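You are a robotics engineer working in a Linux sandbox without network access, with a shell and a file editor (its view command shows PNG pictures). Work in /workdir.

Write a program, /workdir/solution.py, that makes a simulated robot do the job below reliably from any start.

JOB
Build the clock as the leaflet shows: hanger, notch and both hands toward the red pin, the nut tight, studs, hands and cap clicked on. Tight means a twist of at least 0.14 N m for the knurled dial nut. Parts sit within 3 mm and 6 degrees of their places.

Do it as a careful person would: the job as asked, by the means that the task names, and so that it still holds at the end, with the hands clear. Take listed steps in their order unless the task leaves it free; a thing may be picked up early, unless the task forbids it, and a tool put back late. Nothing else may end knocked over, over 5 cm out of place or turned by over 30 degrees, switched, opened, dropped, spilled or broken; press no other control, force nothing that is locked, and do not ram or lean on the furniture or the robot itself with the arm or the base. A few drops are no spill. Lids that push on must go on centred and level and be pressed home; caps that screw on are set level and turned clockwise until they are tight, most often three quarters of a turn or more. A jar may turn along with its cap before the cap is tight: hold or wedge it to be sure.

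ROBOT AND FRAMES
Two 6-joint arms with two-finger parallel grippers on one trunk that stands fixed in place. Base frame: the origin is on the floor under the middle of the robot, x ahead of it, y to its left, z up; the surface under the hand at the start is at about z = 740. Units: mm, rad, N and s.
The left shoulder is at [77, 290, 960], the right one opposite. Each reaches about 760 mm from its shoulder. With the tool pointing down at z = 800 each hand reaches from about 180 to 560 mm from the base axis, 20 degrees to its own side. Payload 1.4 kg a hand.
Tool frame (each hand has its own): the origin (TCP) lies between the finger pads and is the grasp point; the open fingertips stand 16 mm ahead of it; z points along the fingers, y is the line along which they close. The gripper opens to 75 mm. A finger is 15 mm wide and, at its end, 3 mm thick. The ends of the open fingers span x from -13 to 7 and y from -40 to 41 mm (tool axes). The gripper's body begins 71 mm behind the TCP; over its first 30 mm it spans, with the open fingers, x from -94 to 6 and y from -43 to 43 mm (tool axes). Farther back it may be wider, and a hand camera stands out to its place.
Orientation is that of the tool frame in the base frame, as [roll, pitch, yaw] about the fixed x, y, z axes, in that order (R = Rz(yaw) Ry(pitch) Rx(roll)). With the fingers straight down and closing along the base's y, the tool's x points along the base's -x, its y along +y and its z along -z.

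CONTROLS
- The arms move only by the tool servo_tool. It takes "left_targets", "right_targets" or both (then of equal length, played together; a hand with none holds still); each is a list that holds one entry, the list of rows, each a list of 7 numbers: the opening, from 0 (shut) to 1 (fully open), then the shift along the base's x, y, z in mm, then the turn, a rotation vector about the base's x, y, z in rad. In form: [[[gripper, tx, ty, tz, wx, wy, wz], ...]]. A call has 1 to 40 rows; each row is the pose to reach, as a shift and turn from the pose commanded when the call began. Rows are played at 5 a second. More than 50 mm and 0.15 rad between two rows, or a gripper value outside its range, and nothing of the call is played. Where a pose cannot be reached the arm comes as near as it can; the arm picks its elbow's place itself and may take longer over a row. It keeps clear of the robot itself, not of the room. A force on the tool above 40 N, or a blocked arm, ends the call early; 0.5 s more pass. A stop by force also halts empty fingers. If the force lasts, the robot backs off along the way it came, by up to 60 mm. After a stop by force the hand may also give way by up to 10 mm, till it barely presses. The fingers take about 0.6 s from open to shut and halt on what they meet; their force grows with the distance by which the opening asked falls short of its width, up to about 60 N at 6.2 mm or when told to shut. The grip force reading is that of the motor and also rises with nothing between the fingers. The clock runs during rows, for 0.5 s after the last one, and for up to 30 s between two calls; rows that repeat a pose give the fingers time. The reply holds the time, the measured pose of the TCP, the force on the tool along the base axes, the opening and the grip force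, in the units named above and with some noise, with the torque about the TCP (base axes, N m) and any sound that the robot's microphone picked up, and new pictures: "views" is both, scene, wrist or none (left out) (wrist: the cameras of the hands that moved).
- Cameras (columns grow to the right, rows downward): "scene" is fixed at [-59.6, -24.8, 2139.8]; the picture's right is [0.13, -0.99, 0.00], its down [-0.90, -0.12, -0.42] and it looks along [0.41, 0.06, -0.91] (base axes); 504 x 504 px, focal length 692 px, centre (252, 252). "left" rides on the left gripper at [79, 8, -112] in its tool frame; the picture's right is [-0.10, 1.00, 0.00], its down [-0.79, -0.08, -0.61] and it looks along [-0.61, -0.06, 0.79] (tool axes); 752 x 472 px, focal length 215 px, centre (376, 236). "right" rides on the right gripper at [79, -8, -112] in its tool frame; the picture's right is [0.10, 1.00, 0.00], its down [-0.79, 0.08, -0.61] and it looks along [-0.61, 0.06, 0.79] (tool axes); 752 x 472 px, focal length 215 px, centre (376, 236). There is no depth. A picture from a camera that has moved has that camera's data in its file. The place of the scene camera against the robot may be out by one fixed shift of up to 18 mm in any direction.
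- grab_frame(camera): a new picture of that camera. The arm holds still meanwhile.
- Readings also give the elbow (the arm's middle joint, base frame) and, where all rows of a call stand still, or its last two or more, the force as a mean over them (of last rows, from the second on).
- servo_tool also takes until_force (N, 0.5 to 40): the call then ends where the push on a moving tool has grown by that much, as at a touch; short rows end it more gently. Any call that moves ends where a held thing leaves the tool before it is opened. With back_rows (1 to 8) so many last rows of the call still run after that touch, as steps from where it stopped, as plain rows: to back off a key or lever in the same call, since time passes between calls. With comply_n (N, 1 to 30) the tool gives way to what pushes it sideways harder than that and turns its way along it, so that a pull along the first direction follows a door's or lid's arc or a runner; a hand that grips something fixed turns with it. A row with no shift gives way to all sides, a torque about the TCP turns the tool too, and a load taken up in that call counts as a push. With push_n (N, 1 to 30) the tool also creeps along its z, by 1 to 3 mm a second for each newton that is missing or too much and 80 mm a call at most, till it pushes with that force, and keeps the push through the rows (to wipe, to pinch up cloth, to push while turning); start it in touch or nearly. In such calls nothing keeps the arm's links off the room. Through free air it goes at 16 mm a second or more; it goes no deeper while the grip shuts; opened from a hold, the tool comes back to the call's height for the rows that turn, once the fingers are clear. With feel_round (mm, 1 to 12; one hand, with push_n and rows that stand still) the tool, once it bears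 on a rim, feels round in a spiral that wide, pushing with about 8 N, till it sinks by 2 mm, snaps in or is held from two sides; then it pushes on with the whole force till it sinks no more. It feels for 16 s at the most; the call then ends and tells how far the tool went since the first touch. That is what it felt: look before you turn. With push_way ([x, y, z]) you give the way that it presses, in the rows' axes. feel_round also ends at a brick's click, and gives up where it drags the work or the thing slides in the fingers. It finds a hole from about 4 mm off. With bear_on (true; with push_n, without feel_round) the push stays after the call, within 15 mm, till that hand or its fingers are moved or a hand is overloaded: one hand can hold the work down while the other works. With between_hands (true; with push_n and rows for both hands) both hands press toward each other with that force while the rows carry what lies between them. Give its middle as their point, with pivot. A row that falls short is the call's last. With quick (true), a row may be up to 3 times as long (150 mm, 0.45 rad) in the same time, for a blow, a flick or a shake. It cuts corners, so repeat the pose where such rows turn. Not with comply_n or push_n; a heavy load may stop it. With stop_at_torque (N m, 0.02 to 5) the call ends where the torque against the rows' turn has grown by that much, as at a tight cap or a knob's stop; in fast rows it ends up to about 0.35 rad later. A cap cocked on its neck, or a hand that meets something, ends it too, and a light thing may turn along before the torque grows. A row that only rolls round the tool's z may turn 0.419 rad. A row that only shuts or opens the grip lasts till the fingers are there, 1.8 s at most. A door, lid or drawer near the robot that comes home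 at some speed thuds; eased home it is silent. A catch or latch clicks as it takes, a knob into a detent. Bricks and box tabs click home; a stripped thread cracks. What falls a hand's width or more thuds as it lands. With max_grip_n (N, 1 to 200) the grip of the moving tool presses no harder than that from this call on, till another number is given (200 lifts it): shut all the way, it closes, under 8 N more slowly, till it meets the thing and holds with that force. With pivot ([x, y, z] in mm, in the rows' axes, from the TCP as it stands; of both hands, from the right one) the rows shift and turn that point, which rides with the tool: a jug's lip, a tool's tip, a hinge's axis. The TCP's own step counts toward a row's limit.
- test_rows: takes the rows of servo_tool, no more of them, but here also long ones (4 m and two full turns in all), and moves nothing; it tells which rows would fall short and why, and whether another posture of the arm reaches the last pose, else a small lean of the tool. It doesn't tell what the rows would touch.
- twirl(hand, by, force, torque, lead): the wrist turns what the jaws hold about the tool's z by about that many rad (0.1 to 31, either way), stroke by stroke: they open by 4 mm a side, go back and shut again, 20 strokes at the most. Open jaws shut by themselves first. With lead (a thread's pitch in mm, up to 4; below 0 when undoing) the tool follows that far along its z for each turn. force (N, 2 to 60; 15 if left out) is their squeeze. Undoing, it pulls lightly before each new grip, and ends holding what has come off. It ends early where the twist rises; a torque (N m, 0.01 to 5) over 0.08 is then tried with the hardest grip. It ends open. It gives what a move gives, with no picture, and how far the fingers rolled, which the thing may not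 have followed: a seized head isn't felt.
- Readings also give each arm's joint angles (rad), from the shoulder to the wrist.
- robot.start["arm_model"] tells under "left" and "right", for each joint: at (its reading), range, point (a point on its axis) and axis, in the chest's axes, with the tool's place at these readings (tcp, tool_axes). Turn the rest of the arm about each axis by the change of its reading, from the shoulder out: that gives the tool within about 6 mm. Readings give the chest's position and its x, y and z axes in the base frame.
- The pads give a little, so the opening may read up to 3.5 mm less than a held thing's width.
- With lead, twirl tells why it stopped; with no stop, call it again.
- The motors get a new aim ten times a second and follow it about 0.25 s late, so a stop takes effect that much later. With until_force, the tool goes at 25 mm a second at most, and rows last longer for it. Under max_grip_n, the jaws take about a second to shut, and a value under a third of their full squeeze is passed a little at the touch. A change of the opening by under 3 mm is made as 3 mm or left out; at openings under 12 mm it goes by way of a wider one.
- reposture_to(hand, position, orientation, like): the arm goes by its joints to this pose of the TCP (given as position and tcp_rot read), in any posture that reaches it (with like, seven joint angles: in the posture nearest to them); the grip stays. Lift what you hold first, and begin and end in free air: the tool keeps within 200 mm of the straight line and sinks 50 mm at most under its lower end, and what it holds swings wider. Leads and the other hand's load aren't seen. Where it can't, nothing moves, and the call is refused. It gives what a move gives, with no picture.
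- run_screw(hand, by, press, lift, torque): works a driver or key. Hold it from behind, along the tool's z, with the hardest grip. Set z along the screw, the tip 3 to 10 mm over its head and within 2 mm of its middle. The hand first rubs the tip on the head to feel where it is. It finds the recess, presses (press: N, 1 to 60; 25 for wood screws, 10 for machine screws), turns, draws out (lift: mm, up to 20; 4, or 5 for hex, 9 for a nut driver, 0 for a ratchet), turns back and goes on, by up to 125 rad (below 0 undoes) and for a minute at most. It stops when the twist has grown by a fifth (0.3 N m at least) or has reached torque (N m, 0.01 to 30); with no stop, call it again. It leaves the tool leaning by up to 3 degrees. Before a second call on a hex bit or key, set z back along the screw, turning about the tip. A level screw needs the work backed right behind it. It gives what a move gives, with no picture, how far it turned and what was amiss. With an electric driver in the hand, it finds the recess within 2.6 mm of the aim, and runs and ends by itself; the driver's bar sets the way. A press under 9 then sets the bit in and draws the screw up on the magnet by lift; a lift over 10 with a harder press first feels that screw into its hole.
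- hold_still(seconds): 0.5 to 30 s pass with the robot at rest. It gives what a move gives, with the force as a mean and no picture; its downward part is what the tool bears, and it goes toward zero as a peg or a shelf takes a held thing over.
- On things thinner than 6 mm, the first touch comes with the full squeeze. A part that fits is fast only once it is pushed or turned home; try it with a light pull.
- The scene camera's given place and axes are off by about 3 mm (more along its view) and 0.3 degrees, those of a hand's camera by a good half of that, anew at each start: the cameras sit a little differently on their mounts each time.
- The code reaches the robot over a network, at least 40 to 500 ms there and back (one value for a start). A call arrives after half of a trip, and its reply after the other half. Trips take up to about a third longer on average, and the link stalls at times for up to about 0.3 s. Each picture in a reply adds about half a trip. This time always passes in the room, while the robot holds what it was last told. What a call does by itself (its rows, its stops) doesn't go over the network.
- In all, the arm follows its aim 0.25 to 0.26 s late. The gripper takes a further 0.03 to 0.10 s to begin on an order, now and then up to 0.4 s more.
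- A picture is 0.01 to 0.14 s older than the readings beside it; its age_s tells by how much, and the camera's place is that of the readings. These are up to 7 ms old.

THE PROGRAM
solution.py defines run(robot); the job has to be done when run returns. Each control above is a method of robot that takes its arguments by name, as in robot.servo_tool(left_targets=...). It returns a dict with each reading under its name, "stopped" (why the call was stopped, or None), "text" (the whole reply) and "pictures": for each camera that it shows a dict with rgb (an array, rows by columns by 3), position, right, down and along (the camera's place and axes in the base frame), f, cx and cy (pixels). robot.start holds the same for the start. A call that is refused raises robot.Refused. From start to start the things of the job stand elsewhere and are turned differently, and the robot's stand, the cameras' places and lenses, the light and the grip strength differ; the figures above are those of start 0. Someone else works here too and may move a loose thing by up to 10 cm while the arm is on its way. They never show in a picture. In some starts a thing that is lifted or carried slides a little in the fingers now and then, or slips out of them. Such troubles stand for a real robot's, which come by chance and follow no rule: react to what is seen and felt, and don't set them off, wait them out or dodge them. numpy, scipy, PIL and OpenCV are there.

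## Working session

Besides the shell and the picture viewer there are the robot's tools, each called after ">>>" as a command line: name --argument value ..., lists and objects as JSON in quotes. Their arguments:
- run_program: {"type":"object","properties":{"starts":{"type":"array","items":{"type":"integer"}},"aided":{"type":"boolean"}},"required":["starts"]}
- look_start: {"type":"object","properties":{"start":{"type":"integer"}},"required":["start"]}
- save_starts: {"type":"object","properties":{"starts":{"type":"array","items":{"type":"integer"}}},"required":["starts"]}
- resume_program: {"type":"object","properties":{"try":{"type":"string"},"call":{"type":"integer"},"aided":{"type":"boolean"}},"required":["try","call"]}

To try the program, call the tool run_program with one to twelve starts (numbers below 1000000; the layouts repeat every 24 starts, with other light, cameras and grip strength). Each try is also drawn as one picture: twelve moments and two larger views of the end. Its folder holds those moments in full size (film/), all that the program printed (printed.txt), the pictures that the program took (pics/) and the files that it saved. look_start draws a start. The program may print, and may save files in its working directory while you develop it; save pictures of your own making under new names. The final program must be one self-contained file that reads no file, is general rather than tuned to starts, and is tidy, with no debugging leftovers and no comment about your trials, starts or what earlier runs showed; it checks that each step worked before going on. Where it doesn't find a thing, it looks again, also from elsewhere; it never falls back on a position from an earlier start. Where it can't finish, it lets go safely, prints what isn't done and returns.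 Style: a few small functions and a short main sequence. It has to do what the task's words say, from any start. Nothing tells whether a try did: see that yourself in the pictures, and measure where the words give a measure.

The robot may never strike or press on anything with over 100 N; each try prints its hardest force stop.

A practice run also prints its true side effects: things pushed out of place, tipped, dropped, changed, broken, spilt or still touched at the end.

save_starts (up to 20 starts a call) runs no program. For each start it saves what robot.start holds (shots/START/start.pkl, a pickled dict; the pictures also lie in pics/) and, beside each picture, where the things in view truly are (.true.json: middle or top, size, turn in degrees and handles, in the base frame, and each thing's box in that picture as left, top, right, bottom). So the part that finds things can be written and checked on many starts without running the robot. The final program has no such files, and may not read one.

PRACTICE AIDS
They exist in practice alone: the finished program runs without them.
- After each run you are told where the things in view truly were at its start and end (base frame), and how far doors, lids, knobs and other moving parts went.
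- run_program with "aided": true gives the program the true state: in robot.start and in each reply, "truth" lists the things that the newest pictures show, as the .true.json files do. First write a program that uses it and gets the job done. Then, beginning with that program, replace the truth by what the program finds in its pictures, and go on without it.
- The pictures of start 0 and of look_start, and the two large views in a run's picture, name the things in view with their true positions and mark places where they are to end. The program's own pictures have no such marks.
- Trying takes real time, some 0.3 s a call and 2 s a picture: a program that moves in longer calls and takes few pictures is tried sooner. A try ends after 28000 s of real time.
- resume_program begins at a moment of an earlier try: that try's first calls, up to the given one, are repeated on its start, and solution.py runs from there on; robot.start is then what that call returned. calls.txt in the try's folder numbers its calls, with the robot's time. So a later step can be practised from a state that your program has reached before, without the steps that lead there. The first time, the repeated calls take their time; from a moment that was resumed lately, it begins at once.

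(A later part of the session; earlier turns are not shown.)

View /workdir/w/a.png

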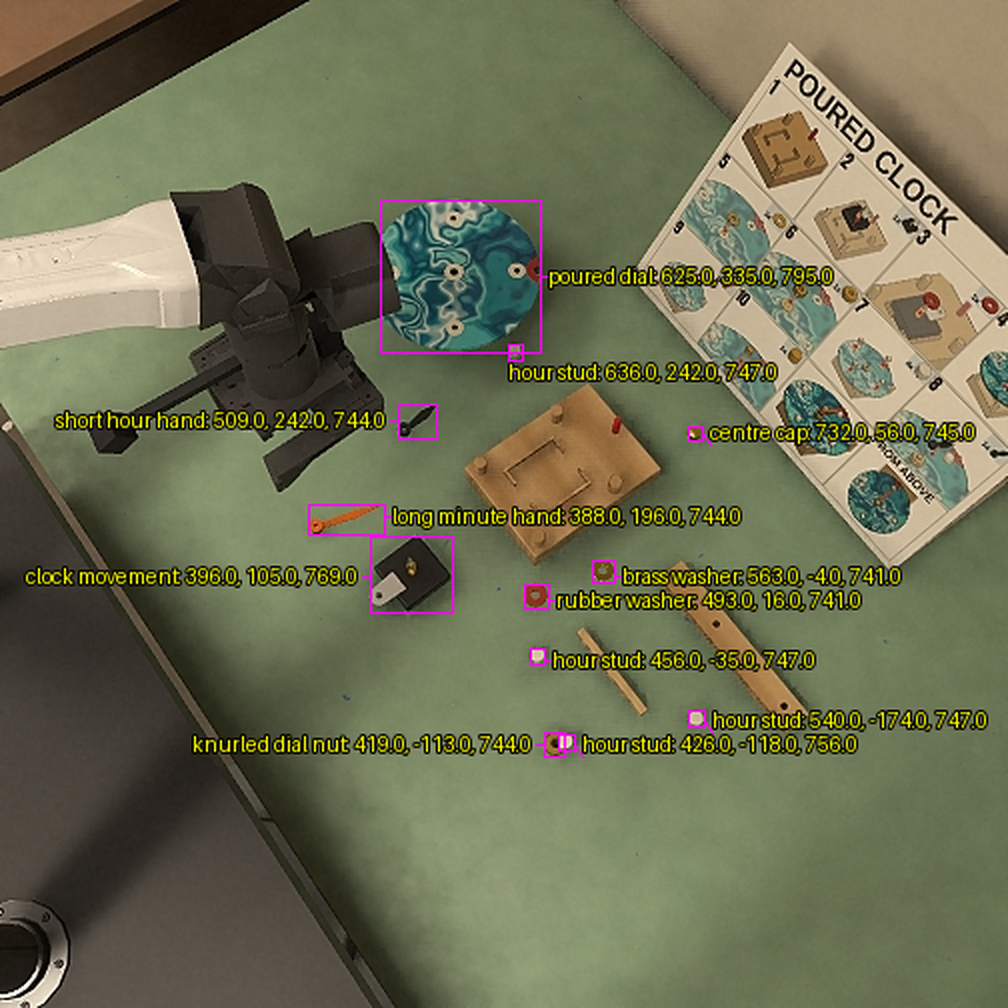

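```bash
cd /workdir && cat > w/kin0.py <<'E'
import pickle, numpy as np, json
from scipy.spatial.transform import Rotation as Rot
np.set_printoptions(precision=2,suppress=True,linewidth=200)
def fk(m,q):
    R=np.eye(3);p=np.zeros(3)
    for a,pt,at,qq in zip(m['axis'],m['point'],m['at'],q):
        a=np.array(a,float);pt=np.array(pt,float)
        if np.linalg.norm(a)<.5: continue
        r=Rot.from_rotvec(a/np.linalg.norm(a)*(qq-at)).as_matrix()
        p=p+R@(pt-r@pt);R=R@r
    return R@np.array(m['tcp'])+p+[0,0,960],R@np.array(m['tool_axes']).T,R,p
if __name__=='__main__':
  for i in [0,1,2,5,22]:
    s=pickle.load(open(f'shots/{i}/start.pkl','rb'))
    for h in ['left','right']:
        m=s['arm_model'][h]
        q=[0,0,0,np.pi/2,0,np.pi/2,0]
        out=[]
        R=np.eye(3);p=np.zeros(3)
        for a,pt,at,qq in zip(m['axis'],m['point'],m['at'],q):
            a=np.array(a,float);pt=np.array(pt,float)
            if np.linalg.norm(a)<.5: continue
            out.append((R@pt+p,R@a))
            r=Rot.from_rotvec(a/np.linalg.norm(a)*(qq-at)).as_matrix()
            p=p+R@(pt-r@pt);R=R@r
        P,T,_,_=fk(m,q)
        print(i,h,P,T.ravel())
        if i==0:
            for o in out: print('   ',*o)
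  # jig position by red pin
  for i in range(24):
    s=pickle.load(open(f'shots/{i}/start.pkl','rb'))
    c=s['pictures']['scene']
    import cv2
    # top view of plane z=770
    xs=np.arange(850,150,-1.5);ys=np.arange(600,-600,-1.5)
    X,Y=np.meshgrid(xs,ys,indexing='ij')
    P=np.stack([X,Y,np.full_like(X,765)],-1)-c['position']
    z=P@c['along'];u=P@c['right']/z*c['f']+c['cx'];v=P@c['down']/z*c['f']+c['cy']
    im=cv2.remap(c['rgb'],u.astype('f4'),v.astype('f4'),cv2.INTER_LINEAR)
    hsv=cv2.cvtColor(im,cv2.COLOR_RGB2HSV)
    mk=((hsv[...,0]>8)&(hsv[...,0]<22)&(hsv[...,1]>95)).astype('u1')
    mk=cv2.morphologyEx(mk,cv2.MORPH_CLOSE,np.ones((5,5)))
    mk=cv2.morphologyEx(mk,cv2.MORPH_OPEN,np.ones((35,35)))
    n,l,st,ce=cv2.connectedComponentsWithStats(mk)
    d=[t for t in json.load(open(f'shots/{i}/pics/000_scene.true.json'))['things'] if t['name']=='poured dial']
    print(i,d[0]['centre'] if d else None,[(round(850-1.5*ce[k][1]),round(600-1.5*ce[k][0]),st[k][3]*1.5,st[k][2]*1.5) for k in range(1,n)])
E
python3 w/kin0.py
```

```text
0 left [ 565.25  300.   1239.95] [-0.  0.  1.  0.  1. -0. -1.  0.  0.]
    [ 60.  300.  -40.9] [ 0.  0. -1.]
    [ 79.97 299.97   0.  ] [0. 1. 0.]
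    [ 79.97 299.97 263.98] [0. 1. 0.]
    [325.03 299.98 323.98] [0. 1. 0.]
    [398.97 300.01 363.43] [-0. -0.  1.]
    [434.33 299.95 323.92] [-1.  0. -0.]
0 right [ 565.24 -300.   1239.98] [-0. -0.  1.  0.  1.  0. -1.  0. -0.]
    [  60.  -300.   -40.9] [0. 0. 1.]
    [  79.95 -299.96    0.  ] [-0.  1.  0.]
    [  80.   -300.02  263.98] [-0.  1. -0.]
    [ 324.98 -299.98  323.98] [-0.  1. -0.]
    [ 399.02 -300.    363.45] [-0. -0. -1.]
    [ 434.28 -300.05  323.98] [ 1.  0. -0.]
1 left [ 565.29  300.05 1239.95] [-0. -0.  1.  0.  1.  0. -1.  0. -0.]
1 right [ 565.23 -299.96 1240.07] [ 0. -0.  1.  0.  1.  0. -1. -0.  0.]
2 left [ 565.38  300.04 1239.97] [-0. -0.  1. -0.  1.  0. -1. -0. -0.]
2 right [ 565.3  -300.01 1239.93] [-0. -0.  1. -0.  1.  0. -1. -0. -0.]
5 left [ 565.25  300.04 1240.05] [ 0. -0.  1.  0.  1.  0. -1.  0.  0.]
5 right [ 565.31 -300.01 1240.01] [ 0.  0.  1.  0.  1. -0. -1.  0.  0.]
22 left [ 565.34  299.95 1240.05] [ 0.  0.  1.  0.  1. -0. -1. -0.  0.]
22 right [ 565.33 -299.99 1240.06] [ 0. -0.  1.  0.  1.  0. -1.  0.  0.]
0 [575.0, 285.0, 795.0] [(533, 58, np.float64(171.0), np.float64(123.0))]
1 [625.0, 335.0, 795.0] [(592, 92, np.float64(157.5), np.float64(126.0))]
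2 [575.0, 235.0, 795.0] [(540, -10, np.float64(165.0), np.float64(147.0))]
3 [625.0, 335.0, 795.0] [(667, -580, np.float64(85.5), np.float64(39.0)), (602, 111, np.float64(166.5), np.float64(123.0))]
4 [575.0, 335.0, 795.0] [(537, 99, np.float64(168.0), np.float64(154.5))]
5 [575.0, 385.0, 795.0] [(537, 159, np.float64(169.5), np.float64(124.5))]
6 [575.0, 335.0, 795.0] [(537, 104, np.float64(180.0), np.float64(177.0))]
7 [625.0, 385.0, 795.0] [(587, 155, np.float64(163.5), np.float64(120.0))]
8 [575.0, 335.0, 795.0] [(545, 92, np.float64(181.5), np.float64(192.0))]
9 [625.0, 235.0, 795.0] [(583, 0, np.float64(178.5), np.float64(178.5))]
10 [575.0, 335.0, 795.0] [(536, 110, np.float64(169.5), np.float64(129.0))]
11 [625.0, 235.0, 795.0] [(600, -9, np.float64(172.5), np.float64(199.5))]
12 [575.0, 285.0, 795.0] []
13 [575.0, 385.0, 795.0] [(546, 143, np.float64(163.5), np.float64(121.5))]
14 [575.0, 285.0, 795.0] [(539, 53, np.float64(163.5), np.float64(121.5))]
15 [575.0, 285.0, 795.0] [(536, 58, np.float64(166.5), np.float64(121.5))]
16 [575.0, 285.0, 795.0] [(553, 71, np.float64(192.0), np.float64(199.5))]
17 [575.0, 335.0, 795.0] [(532, 106, np.float64(163.5), np.float64(123.0))]
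18 [575.0, 385.0, 795.0] [(535, 143, np.float64(168.0), np.float64(199.5))]
19 [625.0, 385.0, 795.0] [(593, 154, np.float64(162.0), np.float64(118.5))]
20 [625.0, 335.0, 795.0] [(593, 103, np.float64(166.5), np.float64(126.0))]
21 [575.0, 185.0, 795.0] [(735, 573, np.float64(229.5), np.float64(55.5)), (551, -32, np.float64(180.0), np.float64(127.5)), (344, 570, np.float64(276.0), np.float64(63.0))]
22 [575.0, 85.0, 795.0] [(551, -157, np.float64(180.0), np.float64(169.5))]
23 [575.0, 385.0, 795.0] [(538, 156, np.float64(162.0), np.float64(120.0))]
```

```bash
cd /workdir && cat > solution.py <<'E'
import os, pickle, time
import numpy as np
from scipy.spatial.transform import Rotation as Rot
LOG=[]
def orient(yaw,tilt,roll=0):
    return (Rot.from_euler('z',yaw,degrees=True)*Rot.from_euler('y',-tilt,degrees=True)*Rot.from_euler('y',180,degrees=True)*Rot.from_euler('z',roll,degrees=True))
class Arm:
    def __init__(s,robot,h):
        s.r=robot;s.h=h;s.p=np.array(robot.start[h+'_position']);s.R=Rot.from_euler('xyz',robot.start[h+'_tcp_rot']);s.g=1
    def go(s,p,R,g=None,step=25,views=None,hold=2,**k):
        if g is not None:s.g=g
        d=np.array(p)-s.p;w=(R*s.R.inv()).as_rotvec()
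        n=int(max(1,np.ceil(np.linalg.norm(d)/step),np.ceil(np.linalg.norm(w)/.1)))
        rows=[[s.g,*(d*(i/n)),*(w*(i/n))] for i in list(range(1,n+1))+[n]*hold]
        if views:k['views']=views
        t=time.time()
        o=s.r.servo_tool(**{s.h+'_targets':[rows]},**k)
        s.p=np.array(p,float);s.R=R
        LOG.append((s.h,s.p,R.as_matrix(),o))
        print(s.h,s.p.round(1),np.round(o[s.h+'_position']-s.p,1),np.degrees((Rot.from_euler('xyz',o[s.h+'_tcp_rot'])*R.inv()).as_rotvec()).round(2),o[s.h+'_force'],o['stopped'],round(time.time()-t,2),o['time'])
        return o
def run(robot):
    print(os.getcwd(),os.listdir('.'),os.path.exists('/workdir/w'),[a for a in dir(robot)])
    L=Arm(robot,'left');Rr=Arm(robot,'right')
    o=L.go([330,100,850],orient(0,0),views='wrist'); print(o['text']); print(o.keys()); print(o.get('truth'))
    L.go([400,73,850],orient(-30,0))
    L.go([400,73,775],orient(-30,0),views='wrist')
    L.go([400,73,850],orient(-30,0))
    L.go([520,60,850],orient(-30,20),views='wrist')
    L.go([520,60,810],orient(-30,25),views='wrist')
    L.go([480,200,880],orient(0,20),views='wrist')
    L.go([560,290,830],orient(0,25),views='wrist')
    L.go([440,390,830],orient(0,0),views='wrist')
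    L.go([450,390,775],orient(0,0),views='wrist')
    L.go([330,300,900],orient(0,0))
    Rr.go([400,-140,900],orient(20,0),views='wrist')
    Rr.go([400,-140,775],orient(20,0),views='wrist')
    Rr.go([400,-140,780],orient(20,30),views='wrist')
    Rr.go([400,-20,780],orient(40,30),views='wrist')
    Rr.go([400,-20,880],orient(40,20),views='wrist')
    Rr.go([650,-120,880],orient(15,45),views='wrist')
    Rr.go([700,-120,880],orient(15,70),views='both')
    pickle.dump((robot.start,LOG),open('log.pkl','wb'))
E
```

```text
(no output)
```

>>> run_program --starts '[0]' --aided true

```text
start 0: the program ran to its end; ended at 47 s after 18 calls; force stops 0; side effects: none; picture: runs/004_start0/film.png
truly, at the start (base frame, mm): clock movement middle [321.0, 99.0, 769.0], turned 75.0 degrees; poured dial middle [575.0, 285.0, 795.0], turned -125.0 degrees; rubber washer middle [388.0, -110.0, 741.0], turned 148.0 degrees; brass washer middle [513.0, -109.0, 741.0], turned 163.0 degrees; knurled dial nut middle [369.0, -5.0, 744.0], turned 168.0 degrees; hour stud middle [484.0, -323.0, 747.0], turned 104.0 degrees; hour stud middle [671.0, -122.0, 747.0], turned 149.0 degrees; hour stud middle [386.0, -160.0, 747.0], turned 162.0 degrees; hour stud middle [412.0, -64.0, 747.0], turned 130.0 degrees; short hour hand middle [497.0, 338.0, 744.0], turned -66.0 degrees; long minute hand middle [454.0, 424.0, 744.0], turned 110.0 degrees; centre cap middle [397.0, 73.0, 745.0], turned -75.0 degrees
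truly, at the end (base frame, mm): clock movement middle [321.0, 99.0, 769.0], turned 75.0 degrees; poured dial middle [575.0, 285.0, 795.0], turned -125.0 degrees; rubber washer middle [388.0, -110.0, 741.0], turned 148.0 degrees; brass washer middle [513.0, -109.0, 741.0], turned 163.0 degrees; knurled dial nut middle [369.0, -5.0, 744.0], turned 168.0 degrees; hour stud middle [671.0, -122.0, 747.0], turned 149.0 degrees; hour stud middle [313.0, -125.0, 747.0], turned -31.0 degrees; hour stud middle [412.0, -64.0, 747.0], turned 130.0 degrees; short hour hand middle [497.0, 338.0, 744.0], turned -66.0 degrees; long minute hand middle [454.0, 424.0, 744.0], turned 110.0 degrees; centre cap middle [397.0, 73.0, 745.0], turned -75.0 degrees; leaflet middle [837.0, 55.0, 873.0], turned -91.0 degrees
3.0, 747.0], 'size': [14.0, 14.0, 14.0], 'yaw': 104.0, 'tilt': 0, 'foot_top_z': [740.0, 754.0]}, {'name': 'hour stud', 'centre': [671.0, -122.0, 747.0], 'size': [14.0, 14.0, 14.0], 'yaw': 149.0, 'tilt': 0, 'foot_top_z': [740.0, 754.0]}, {'name': 'hour stud', 'centre': [386.0, -160.0, 747.0], 'size': [14.0, 14.0, 14.0], 'yaw': 162.0, 'tilt': 0, 'foot_top_z': [740.0, 754.0]}, {'name': 'hour stud', 'centre': [412.0, -64.0, 747.0], 'size': [14.0, 14.0, 14.0], 'yaw': 130.0, 'tilt': 0, 'foot_top_z': [740.0, 754.0]}, {'name': 'short hour hand', 'centre': [497.0, 338.0, 744.0], 'size': [14.0, 53.0, 8.0], 'yaw': -66.0, 'tilt': 0, 'foot_top_z': [740.0, 748.0]}, {'name': 'long minute hand', 'centre': [454.0, 424.0, 744.0], 'size': [14.0, 79.0, 8.0], 'yaw': 110.0, 'tilt': 0, 'foot_top_z': [740.0, 748.0]}, {'name': 'centre cap', 'centre': [397.0, 73.0, 745.0], 'size': [13.0, 13.0, 11.0], 'yaw': -75.0, 'tilt': 0, 'foot_top_z': [740.0, 751.0]}]
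left [400.  73. 850.] [0.7 0.6 1.4] [-0.37 -0.58  0.4 ] [-2.4, 2.5, -0.8] None 1.01 4.9
left [400.  73. 775.] [ 0.8 -3.   4.2] [-0.18 -0.49  0.12] [0.9, -0.2, 0.5] None 1.27 6.8
left [400.  73. 850.] [-1.3 -0.6 -2.8] [0.28 0.3  0.11] [0.0, -0.6, -0.7] None 0.79 8.9
left [520.  60. 850.] [-1.1 -1.1  2.8] [ 0.26 -0.15 -0.  ] [-2.5, 0.3, 0.6] None 2.01 11.1
left [520.  60. 810.] [-2.9  0.9 -6.7] [0.66 0.77 0.2 ] [2.8, -1.3, -0.5] None 1.57 13.0
left [480. 200. 880.] [-2.6 -2.  -2.5] [-0.09 -0.11 -0.41] [1.7, -0.1, 0.0] None 1.92 15.8
left [560. 290. 830.] [-1.9  0.   2. ] [ 0.08 -0.1   0.36] [-1.4, 0.0, 0.1] None 1.84 18.5
left [440. 390. 830.] [ 0.8 -1.3  0.7] [ 0.02 -0.4   0.09] [6.1, -0.1, 0.2] None 2.3 21.3
left [450. 390. 775.] [-1.4 -0.7  1.9] [-0.09  0.17  0.09] [-1.7, -0.7, 0.4] None 1.55 23.3
left [330. 300. 900.] [-0.3 -0.4  0.6] [-0.32 -0.06 -0.03] [1.9, 0.2, -0.4] None 1.47 26.4
right [ 400. -140.  900.] [ 1.2 -0.7  2.4] [ 0.2  -0.48  0.09] [-2.1, -1.4, -0.1] None 3.03 30.4
right [ 400. -140.  775.] [-0.3  0.7  5.5] [-0.05 -0.14  0.09] [0.8, 1.1, 1.6] None 1.9 32.9
right [ 400. -140.  780.] [-1.5  0.1 -2. ] [-0.24  0.56  0.07] [1.6, 0.5, -1.0] None 1.55 35.6
right [400. -20. 780.] [ 0.  -0.2  0.7] [ 0.29 -0.31 -0.3 ] [-1.2, -2.0, 0.4] None 2.01 38.0
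right [400. -20. 880.] [ 0.1  0.3 -0.9] [0.06 0.06 0.11] [0.9, 0.4, -0.8] None 1.9 40.3
right [ 650. -120.  880.] [1.1 0.9 3. ] [ 0.07 -0.19  0.41] [-2.1, -1.0, -0.1] None 2.02 44.0
right [ 700. -120.  880.] [ 2.5  1.2 12. ] [ 0.35 -1.05 -0.22] [-0.3, 0.0, 1.2] None 1.63 46.5
```

```bash
cd /workdir && ls -R runs/004_start0 | head -80; head -c 2500 runs/004_start0/printed.txt; cat runs/004_start0/calls.txt | cut -c1-200 | head -5
```

```text
runs/004_start0:
calls.txt
film
film.png
log.pkl
pics
printed.txt
solution.py

runs/004_start0/film:
00_0s.png
01_7s.png
02_13s.png
03_13s.png
04_18s.png
05_26s.png
06_33s.png
07_38s.png
08_44s.png
09_44s.png
10_46s.png
11_47s.png

runs/004_start0/pics:
000_left.json
000_left.png
000_right.json
000_right.png
000_scene.json
000_scene.png
001_left.json
001_left.png
003_left.json
003_left.png
006_left.json
006_left.png
007_left.json
007_left.png
009_left.json
009_left.png
010_left.json
010_left.png
012_left.json
012_left.png
013_left.json
013_left.png
016_right.json
016_right.png
017_right.json
017_right.png
019_right.json
019_right.png
020_right.json
020_right.png
022_right.json
022_right.png
023_right.json
023_right.png
025_right.json
025_right.png
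025_scene.json
025_scene.png
/workdir/runs/004_start0 ['.link', 'solution.py', 'printed.txt', 'pics'] True ['Refused', '__class__', '__delattr__', '__dict__', '__dir__', '__doc__', '__eq__', '__firstlineno__', '__format__', '__ge__', '__getattr__', '__getattribute__', '__getstate__', '__gt__', '__hash__', '__init__', '__init_subclass__', '__le__', '__lt__', '__module__', '__ne__', '__new__', '__reduce__', '__reduce_ex__', '__repr__', '__setattr__', '__sizeof__', '__static_attributes__', '__str__', '__subclasshook__', '__weakref__', '_answer', '_n', 'start']
left [330. 100. 850.] [-4.3  0.3  1.2] [-0.15 -0.    0.09] [-1.1, 1.5, 0.3] None 1.98 2.3
time: 2.3
left_position: [325.7, 100.3, 851.2]
left_tcp_rot: [-3.139, 0.0, -3.14]
left_force: [-1.1, 1.5, 0.3]
left_mean force: [-2.79, 2.08, 0.29]
left_torque: [-0.02, 0.0, -0.04]
left_opening: 75.0
left_finger_force: 0.1
left_joint angles: [0.571, 0.466, 0.0, 1.77, 0.904, 1.569, 0.572]
left_elbow: [177.0, 224.9, 1196.1]
right_position: [275.1, -442.8, 977.0]
right_tcp_rot: [-3.124, -0.005, 3.14]
right_force: [-0.9, -0.5, 0.3]
right_mean force: [0.45, -0.09, 0.17]
right_torque: [-0.01, 0.0, -0.02]
right_opening: 75.0
right_finger_force: 0.1
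right_joint angles: [-0.492, 0.086, 0.0, 1.749, 1.304, 1.59, -0.492]
right_elbow: [98.0, -319.9, 1222.9]
left joints allow a turn about the tool's z of: [2.793, -1.396]
chest position: [-0.0, -0.0, 960.0]
chest axes: [[1.0, 0.0, 0.0], [0.0, 1.0, 0.0], [0.0, 0.0, 1.0]]
dict_keys(['stopped', 'text', 'time', 'left_position', 'left_tcp_rot', 'left_force', 'left_mean force', 'left_torque', 'left_opening', 'left_finger_force', 'left_joint angles', 'left_elbow', 'right_position', 'right_tcp_rot', 'right_force', 'right_mean force', 'right_torque', 'right_opening', 'right_finger_force', 'right_joint angles', 'right_elbow', "left joints allow a turn about the tool's z of", 'chest position', 'chest axes', 'truth', 'pictures'])
[{'name': 'clock movement', 'centre': [321.0, 99.0, 769.0], 'size': [56.0, 78.0, 58.0], 'yaw': 75.0, 'tilt': 0, 'foot_top_z': [740.0, 798.0]}, {'name': 'poured dial', 'centre': [575.0, 285.0, 795.0], 'size': [180.0, 179.0, 6.0], 'yaw': -125.0, 'tilt': 0, 'foot_top_z': [792.0, 798.0]}, {'name': 'rubber washer', 'centre': [388.0, -110.0, 741.0], 'size': [24.0, 24.0, 3.0], 'yaw': 148.0, 'tilt': 0, 'foot_top_z': [740.0, 743.0]}, {'name': 'brass washer', 'centre': [513.0, -109.0, 741.0], 'size': [22.0, 22.0, 2.0], 'yaw': 163.0, 'tilt': 0, 'foot_top_z': [740.0, 742.0]}, {'name': 'knurled dial nut', '1 2.3 s servo_tool
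2 4.9 s servo_tool
3 6.8 s servo_tool
4 8.9 s servo_tool
5 11.1 s servo_tool
```

```bash
cd /workdir && cat > w/mont.py <<'E'
import sys
from PIL import Image, ImageDraw
def mont(files,out,cols=2,crop=None,scale=1):
    ims=[]
    for f in files:
        im=Image.open(f).convert('RGB')
        if crop: im=im.crop(crop)
        if scale!=1: im=im.resize((int(im.width*scale),int(im.height*scale)),Image.BICUBIC)
        ImageDraw.Draw(im).text((3,3),f.split('/')[-1][:-4],fill=(255,255,0))
        ims.append(im)
    w=max(i.width for i in ims);h=max(i.height for i in ims)
    M=Image.new('RGB',(w*min(cols,len(ims)),h*((len(ims)+cols-1)//cols)))
    for k,i in enumerate(ims): M.paste(i,(k%cols*w,k//cols*h))
    M.save(out)
if __name__=='__main__':
    import argparse
    a=argparse.ArgumentParser();a.add_argument('f',nargs='+');a.add_argument('-o',default='w/a.png');a.add_argument('-c',type=int,default=2);a.add_argument('-b');a.add_argument('-s',type=float,default=1)
    a=a.parse_args()
    mont(a.f,a.o,a.c,tuple(map(int,a.b.split(','))) if a.b else None,a.s)
E
P=runs/004_start0/pics; python3 w/mont.py $P/001_left.png $P/003_left.png $P/006_left.png $P/007_left.png $P/009_left.png $P/010_left.png
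```

```text
(no output)
```

View /workdir/w/a.png

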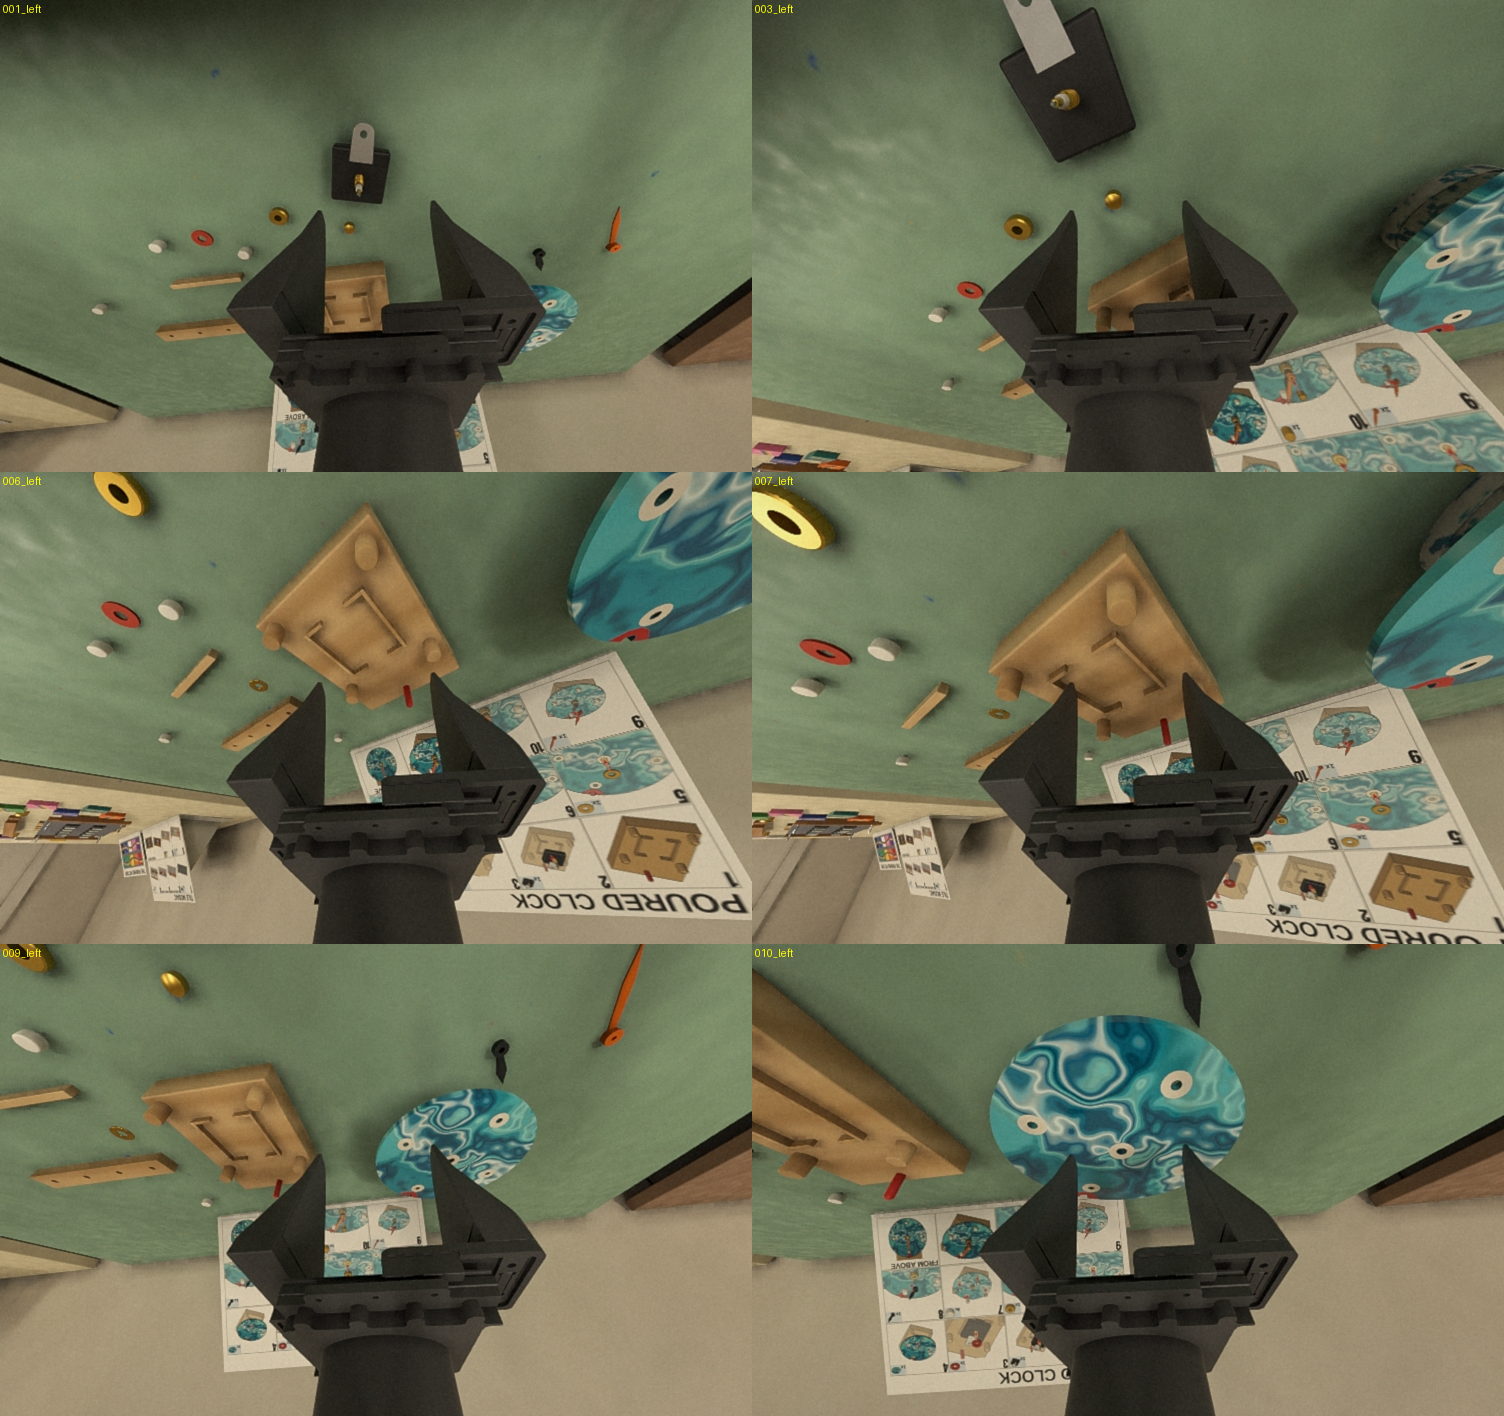

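```bash
cd /workdir && P=runs/004_start0/pics; python3 w/mont.py $P/013_left.png $P/017_right.png $P/019_right.png $P/020_right.png -b 126,0,626,330 -s 1.6
```

```text
(no output)
```

View /workdir/w/a.png

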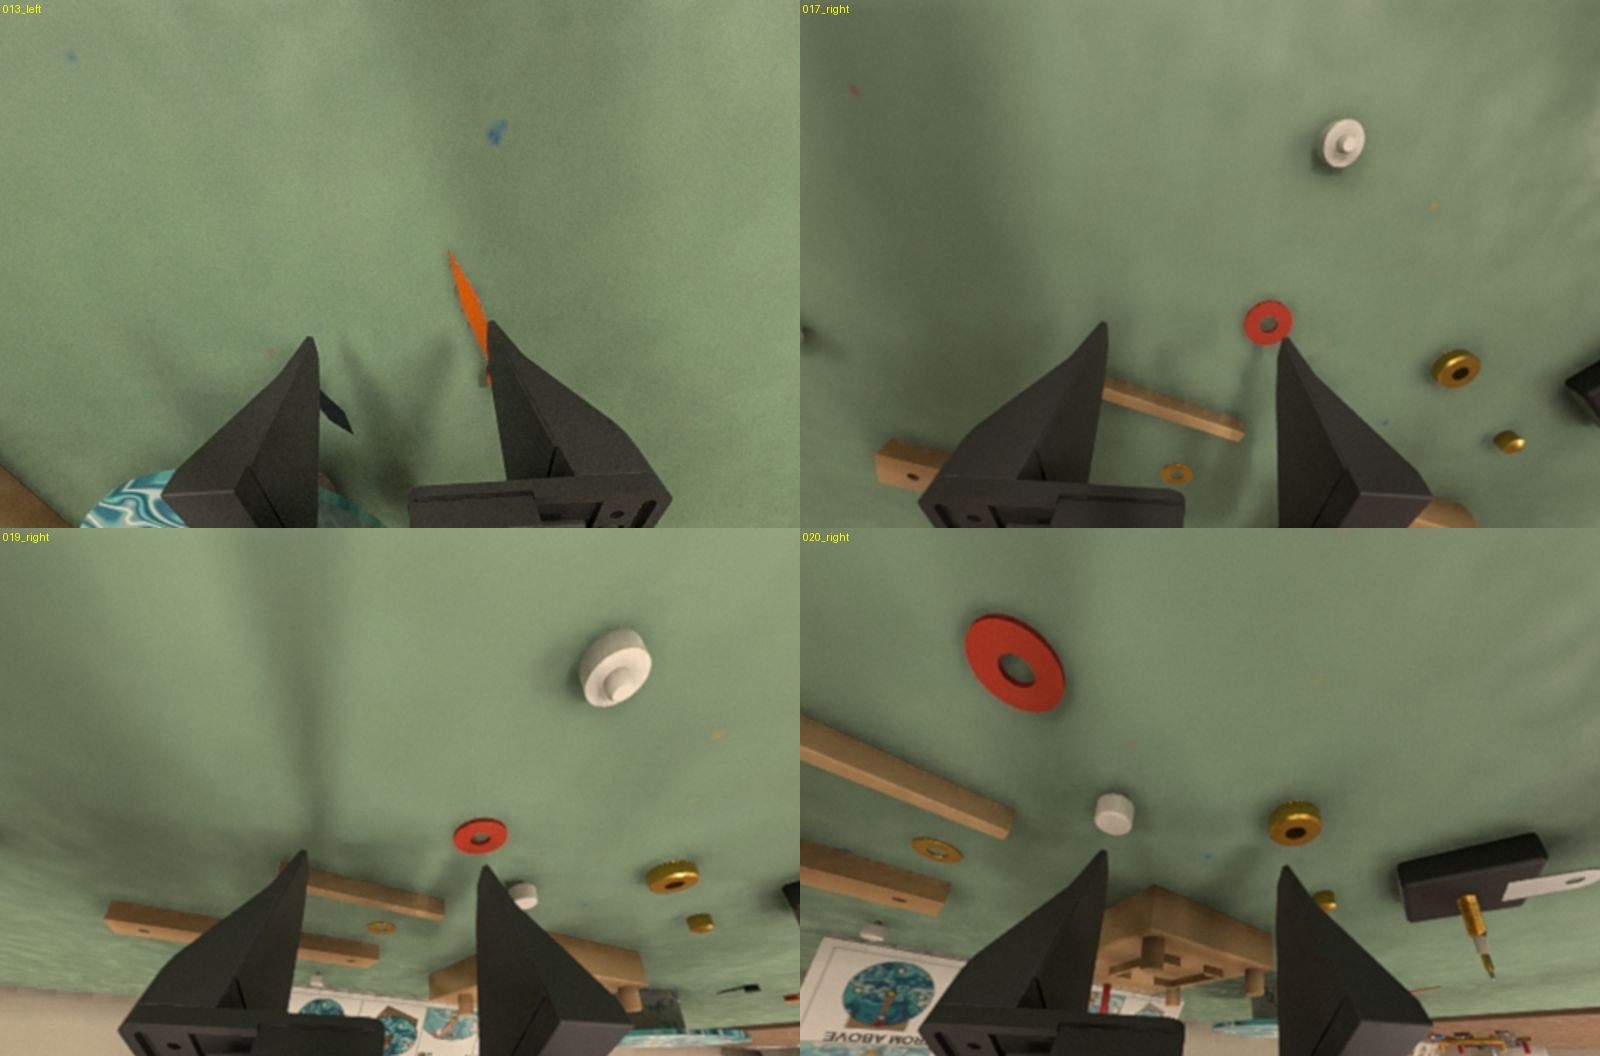

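```bash
cd /workdir && python3 -c "
import pickle
st,L=pickle.load(open('runs/004_start0/log.pkl','rb'))
for h,p,R,o in L:
    print(h,p,o['time'],[(t['centre'],t['yaw'],t['tilt'],t['foot_top_z']) for t in o['truth'] if 'stud' in t['name']])
" | cut -c1-330; P=runs/004_start0/pics; python3 w/mont.py $P/016_right.png $P/022_right.png $P/023_right.png $P/025_right.png
```

```text
left [330. 100. 850.] 2.3 [([484.0, -323.0, 747.0], 104.0, 0, [740.0, 754.0]), ([671.0, -122.0, 747.0], 149.0, 0, [740.0, 754.0]), ([386.0, -160.0, 747.0], 162.0, 0, [740.0, 754.0]), ([412.0, -64.0, 747.0], 130.0, 0, [740.0, 754.0])]
left [400.  73. 850.] 4.9 [([484.0, -323.0, 747.0], 104.0, 0, [740.0, 754.0]), ([671.0, -122.0, 747.0], 149.0, 0, [740.0, 754.0]), ([386.0, -160.0, 747.0], 162.0, 0, [740.0, 754.0]), ([412.0, -64.0, 747.0], 130.0, 0, [740.0, 754.0])]
left [400.  73. 775.] 6.8 [([484.0, -323.0, 747.0], 104.0, 0, [740.0, 754.0]), ([671.0, -122.0, 747.0], 149.0, 0, [740.0, 754.0]), ([386.0, -160.0, 747.0], 162.0, 0, [740.0, 754.0]), ([412.0, -64.0, 747.0], 130.0, 0, [740.0, 754.0])]
left [400.  73. 850.] 8.9 [([484.0, -323.0, 747.0], 104.0, 0, [740.0, 754.0]), ([671.0, -122.0, 747.0], 149.0, 0, [740.0, 754.0]), ([386.0, -160.0, 747.0], 162.0, 0, [740.0, 754.0]), ([412.0, -64.0, 747.0], 130.0, 0, [740.0, 754.0])]
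left [520.  60. 850.] 11.1 [([484.0, -323.0, 747.0], 104.0, 0, [740.0, 754.0]), ([671.0, -122.0, 747.0], 149.0, 0, [740.0, 754.0]), ([386.0, -160.0, 747.0], 162.0, 0, [740.0, 754.0]), ([412.0, -64.0, 747.0], 130.0, 0, [740.0, 754.0])]
left [520.  60. 810.] 13.0 [([484.0, -323.0, 747.0], 104.0, 0, [740.0, 754.0]), ([671.0, -122.0, 747.0], 149.0, 0, [740.0, 754.0]), ([386.0, -160.0, 747.0], 162.0, 0, [740.0, 754.0]), ([412.0, -64.0, 747.0], 130.0, 0, [740.0, 754.0])]
left [480. 200. 880.] 15.8 [([484.0, -323.0, 747.0], 104.0, 0, [740.0, 754.0]), ([671.0, -122.0, 747.0], 149.0, 0, [740.0, 754.0]), ([386.0, -160.0, 747.0], 162.0, 0, [740.0, 754.0]), ([412.0, -64.0, 747.0], 130.0, 0, [740.0, 754.0])]
left [560. 290. 830.] 18.5 [([484.0, -323.0, 747.0], 104.0, 0, [740.0, 754.0]), ([671.0, -122.0, 747.0], 149.0, 0, [740.0, 754.0]), ([386.0, -160.0, 747.0], 162.0, 0, [740.0, 754.0]), ([412.0, -64.0, 747.0], 130.0, 0, [740.0, 754.0])]
left [440. 390. 830.] 21.3 [([484.0, -323.0, 747.0], 104.0, 0, [740.0, 754.0]), ([671.0, -122.0, 747.0], 149.0, 0, [740.0, 754.0]), ([386.0, -160.0, 747.0], 162.0, 0, [740.0, 754.0]), ([412.0, -64.0, 747.0], 130.0, 0, [740.0, 754.0])]
left [450. 390. 775.] 23.3 [([484.0, -323.0, 747.0], 104.0, 0, [740.0, 754.0]), ([671.0, -122.0, 747.0], 149.0, 0, [740.0, 754.0]), ([386.0, -160.0, 747.0], 162.0, 0, [740.0, 754.0]), ([412.0, -64.0, 747.0], 130.0, 0, [740.0, 754.0])]
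left [330. 300. 900.] 26.4 [([484.0, -323.0, 747.0], 104.0, 0, [740.0, 754.0]), ([671.0, -122.0, 747.0], 149.0, 0, [740.0, 754.0]), ([386.0, -160.0, 747.0], 162.0, 0, [740.0, 754.0]), ([412.0, -64.0, 747.0], 130.0, 0, [740.0, 754.0])]
right [ 400. -140.  900.] 30.4 [([484.0, -323.0, 747.0], 104.0, 0, [740.0, 754.0]), ([671.0, -122.0, 747.0], 149.0, 0, [740.0, 754.0]), ([386.0, -160.0, 747.0], 162.0, 0, [740.0, 754.0]), ([412.0, -64.0, 747.0], 130.0, 0, [740.0, 754.0])]
right [ 400. -140.  775.] 32.9 [([484.0, -323.0, 747.0], 104.0, 0, [740.0, 754.0]), ([671.0, -122.0, 747.0], 149.0, 0, [740.0, 754.0]), ([313.0, -125.0, 747.0], -31.0, 180, [740.0, 754.0]), ([412.0, -64.0, 747.0], 130.0, 0, [740.0, 754.0])]
right [ 400. -140.  780.] 35.6 [([484.0, -323.0, 747.0], 104.0, 0, [740.0, 754.0]), ([671.0, -122.0, 747.0], 149.0, 0, [740.0, 754.0]), ([313.0, -125.0, 747.0], -31.0, 180, [740.0, 754.0]), ([412.0, -64.0, 747.0], 130.0, 0, [740.0, 754.0])]
right [400. -20. 780.] 38.0 [([484.0, -323.0, 747.0], 104.0, 0, [740.0, 754.0]), ([671.0, -122.0, 747.0], 149.0, 0, [740.0, 754.0]), ([313.0, -125.0, 747.0], -31.0, 180, [740.0, 754.0]), ([412.0, -64.0, 747.0], 130.0, 0, [740.0, 754.0])]
right [400. -20. 880.] 40.3 [([484.0, -323.0, 747.0], 104.0, 0, [740.0, 754.0]), ([671.0, -122.0, 747.0], 149.0, 0, [740.0, 754.0]), ([313.0, -125.0, 747.0], -31.0, 180, [740.0, 754.0]), ([412.0, -64.0, 747.0], 130.0, 0, [740.0, 754.0])]
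right [ 650. -120.  880.] 44.0 [([484.0, -323.0, 747.0], 104.0, 0, [740.0, 754.0]), ([671.0, -122.0, 747.0], 149.0, 0, [740.0, 754.0]), ([313.0, -125.0, 747.0], -31.0, 180, [740.0, 754.0]), ([412.0, -64.0, 747.0], 130.0, 0, [740.0, 754.0])]
right [ 700. -120.  880.] 46.5 [([671.0, -122.0, 747.0], 149.0, 0, [740.0, 754.0]), ([313.0, -125.0, 747.0], -31.0, 180, [740.0, 754.0]), ([412.0, -64.0, 747.0], 130.0, 0, [740.0, 754.0])]
```

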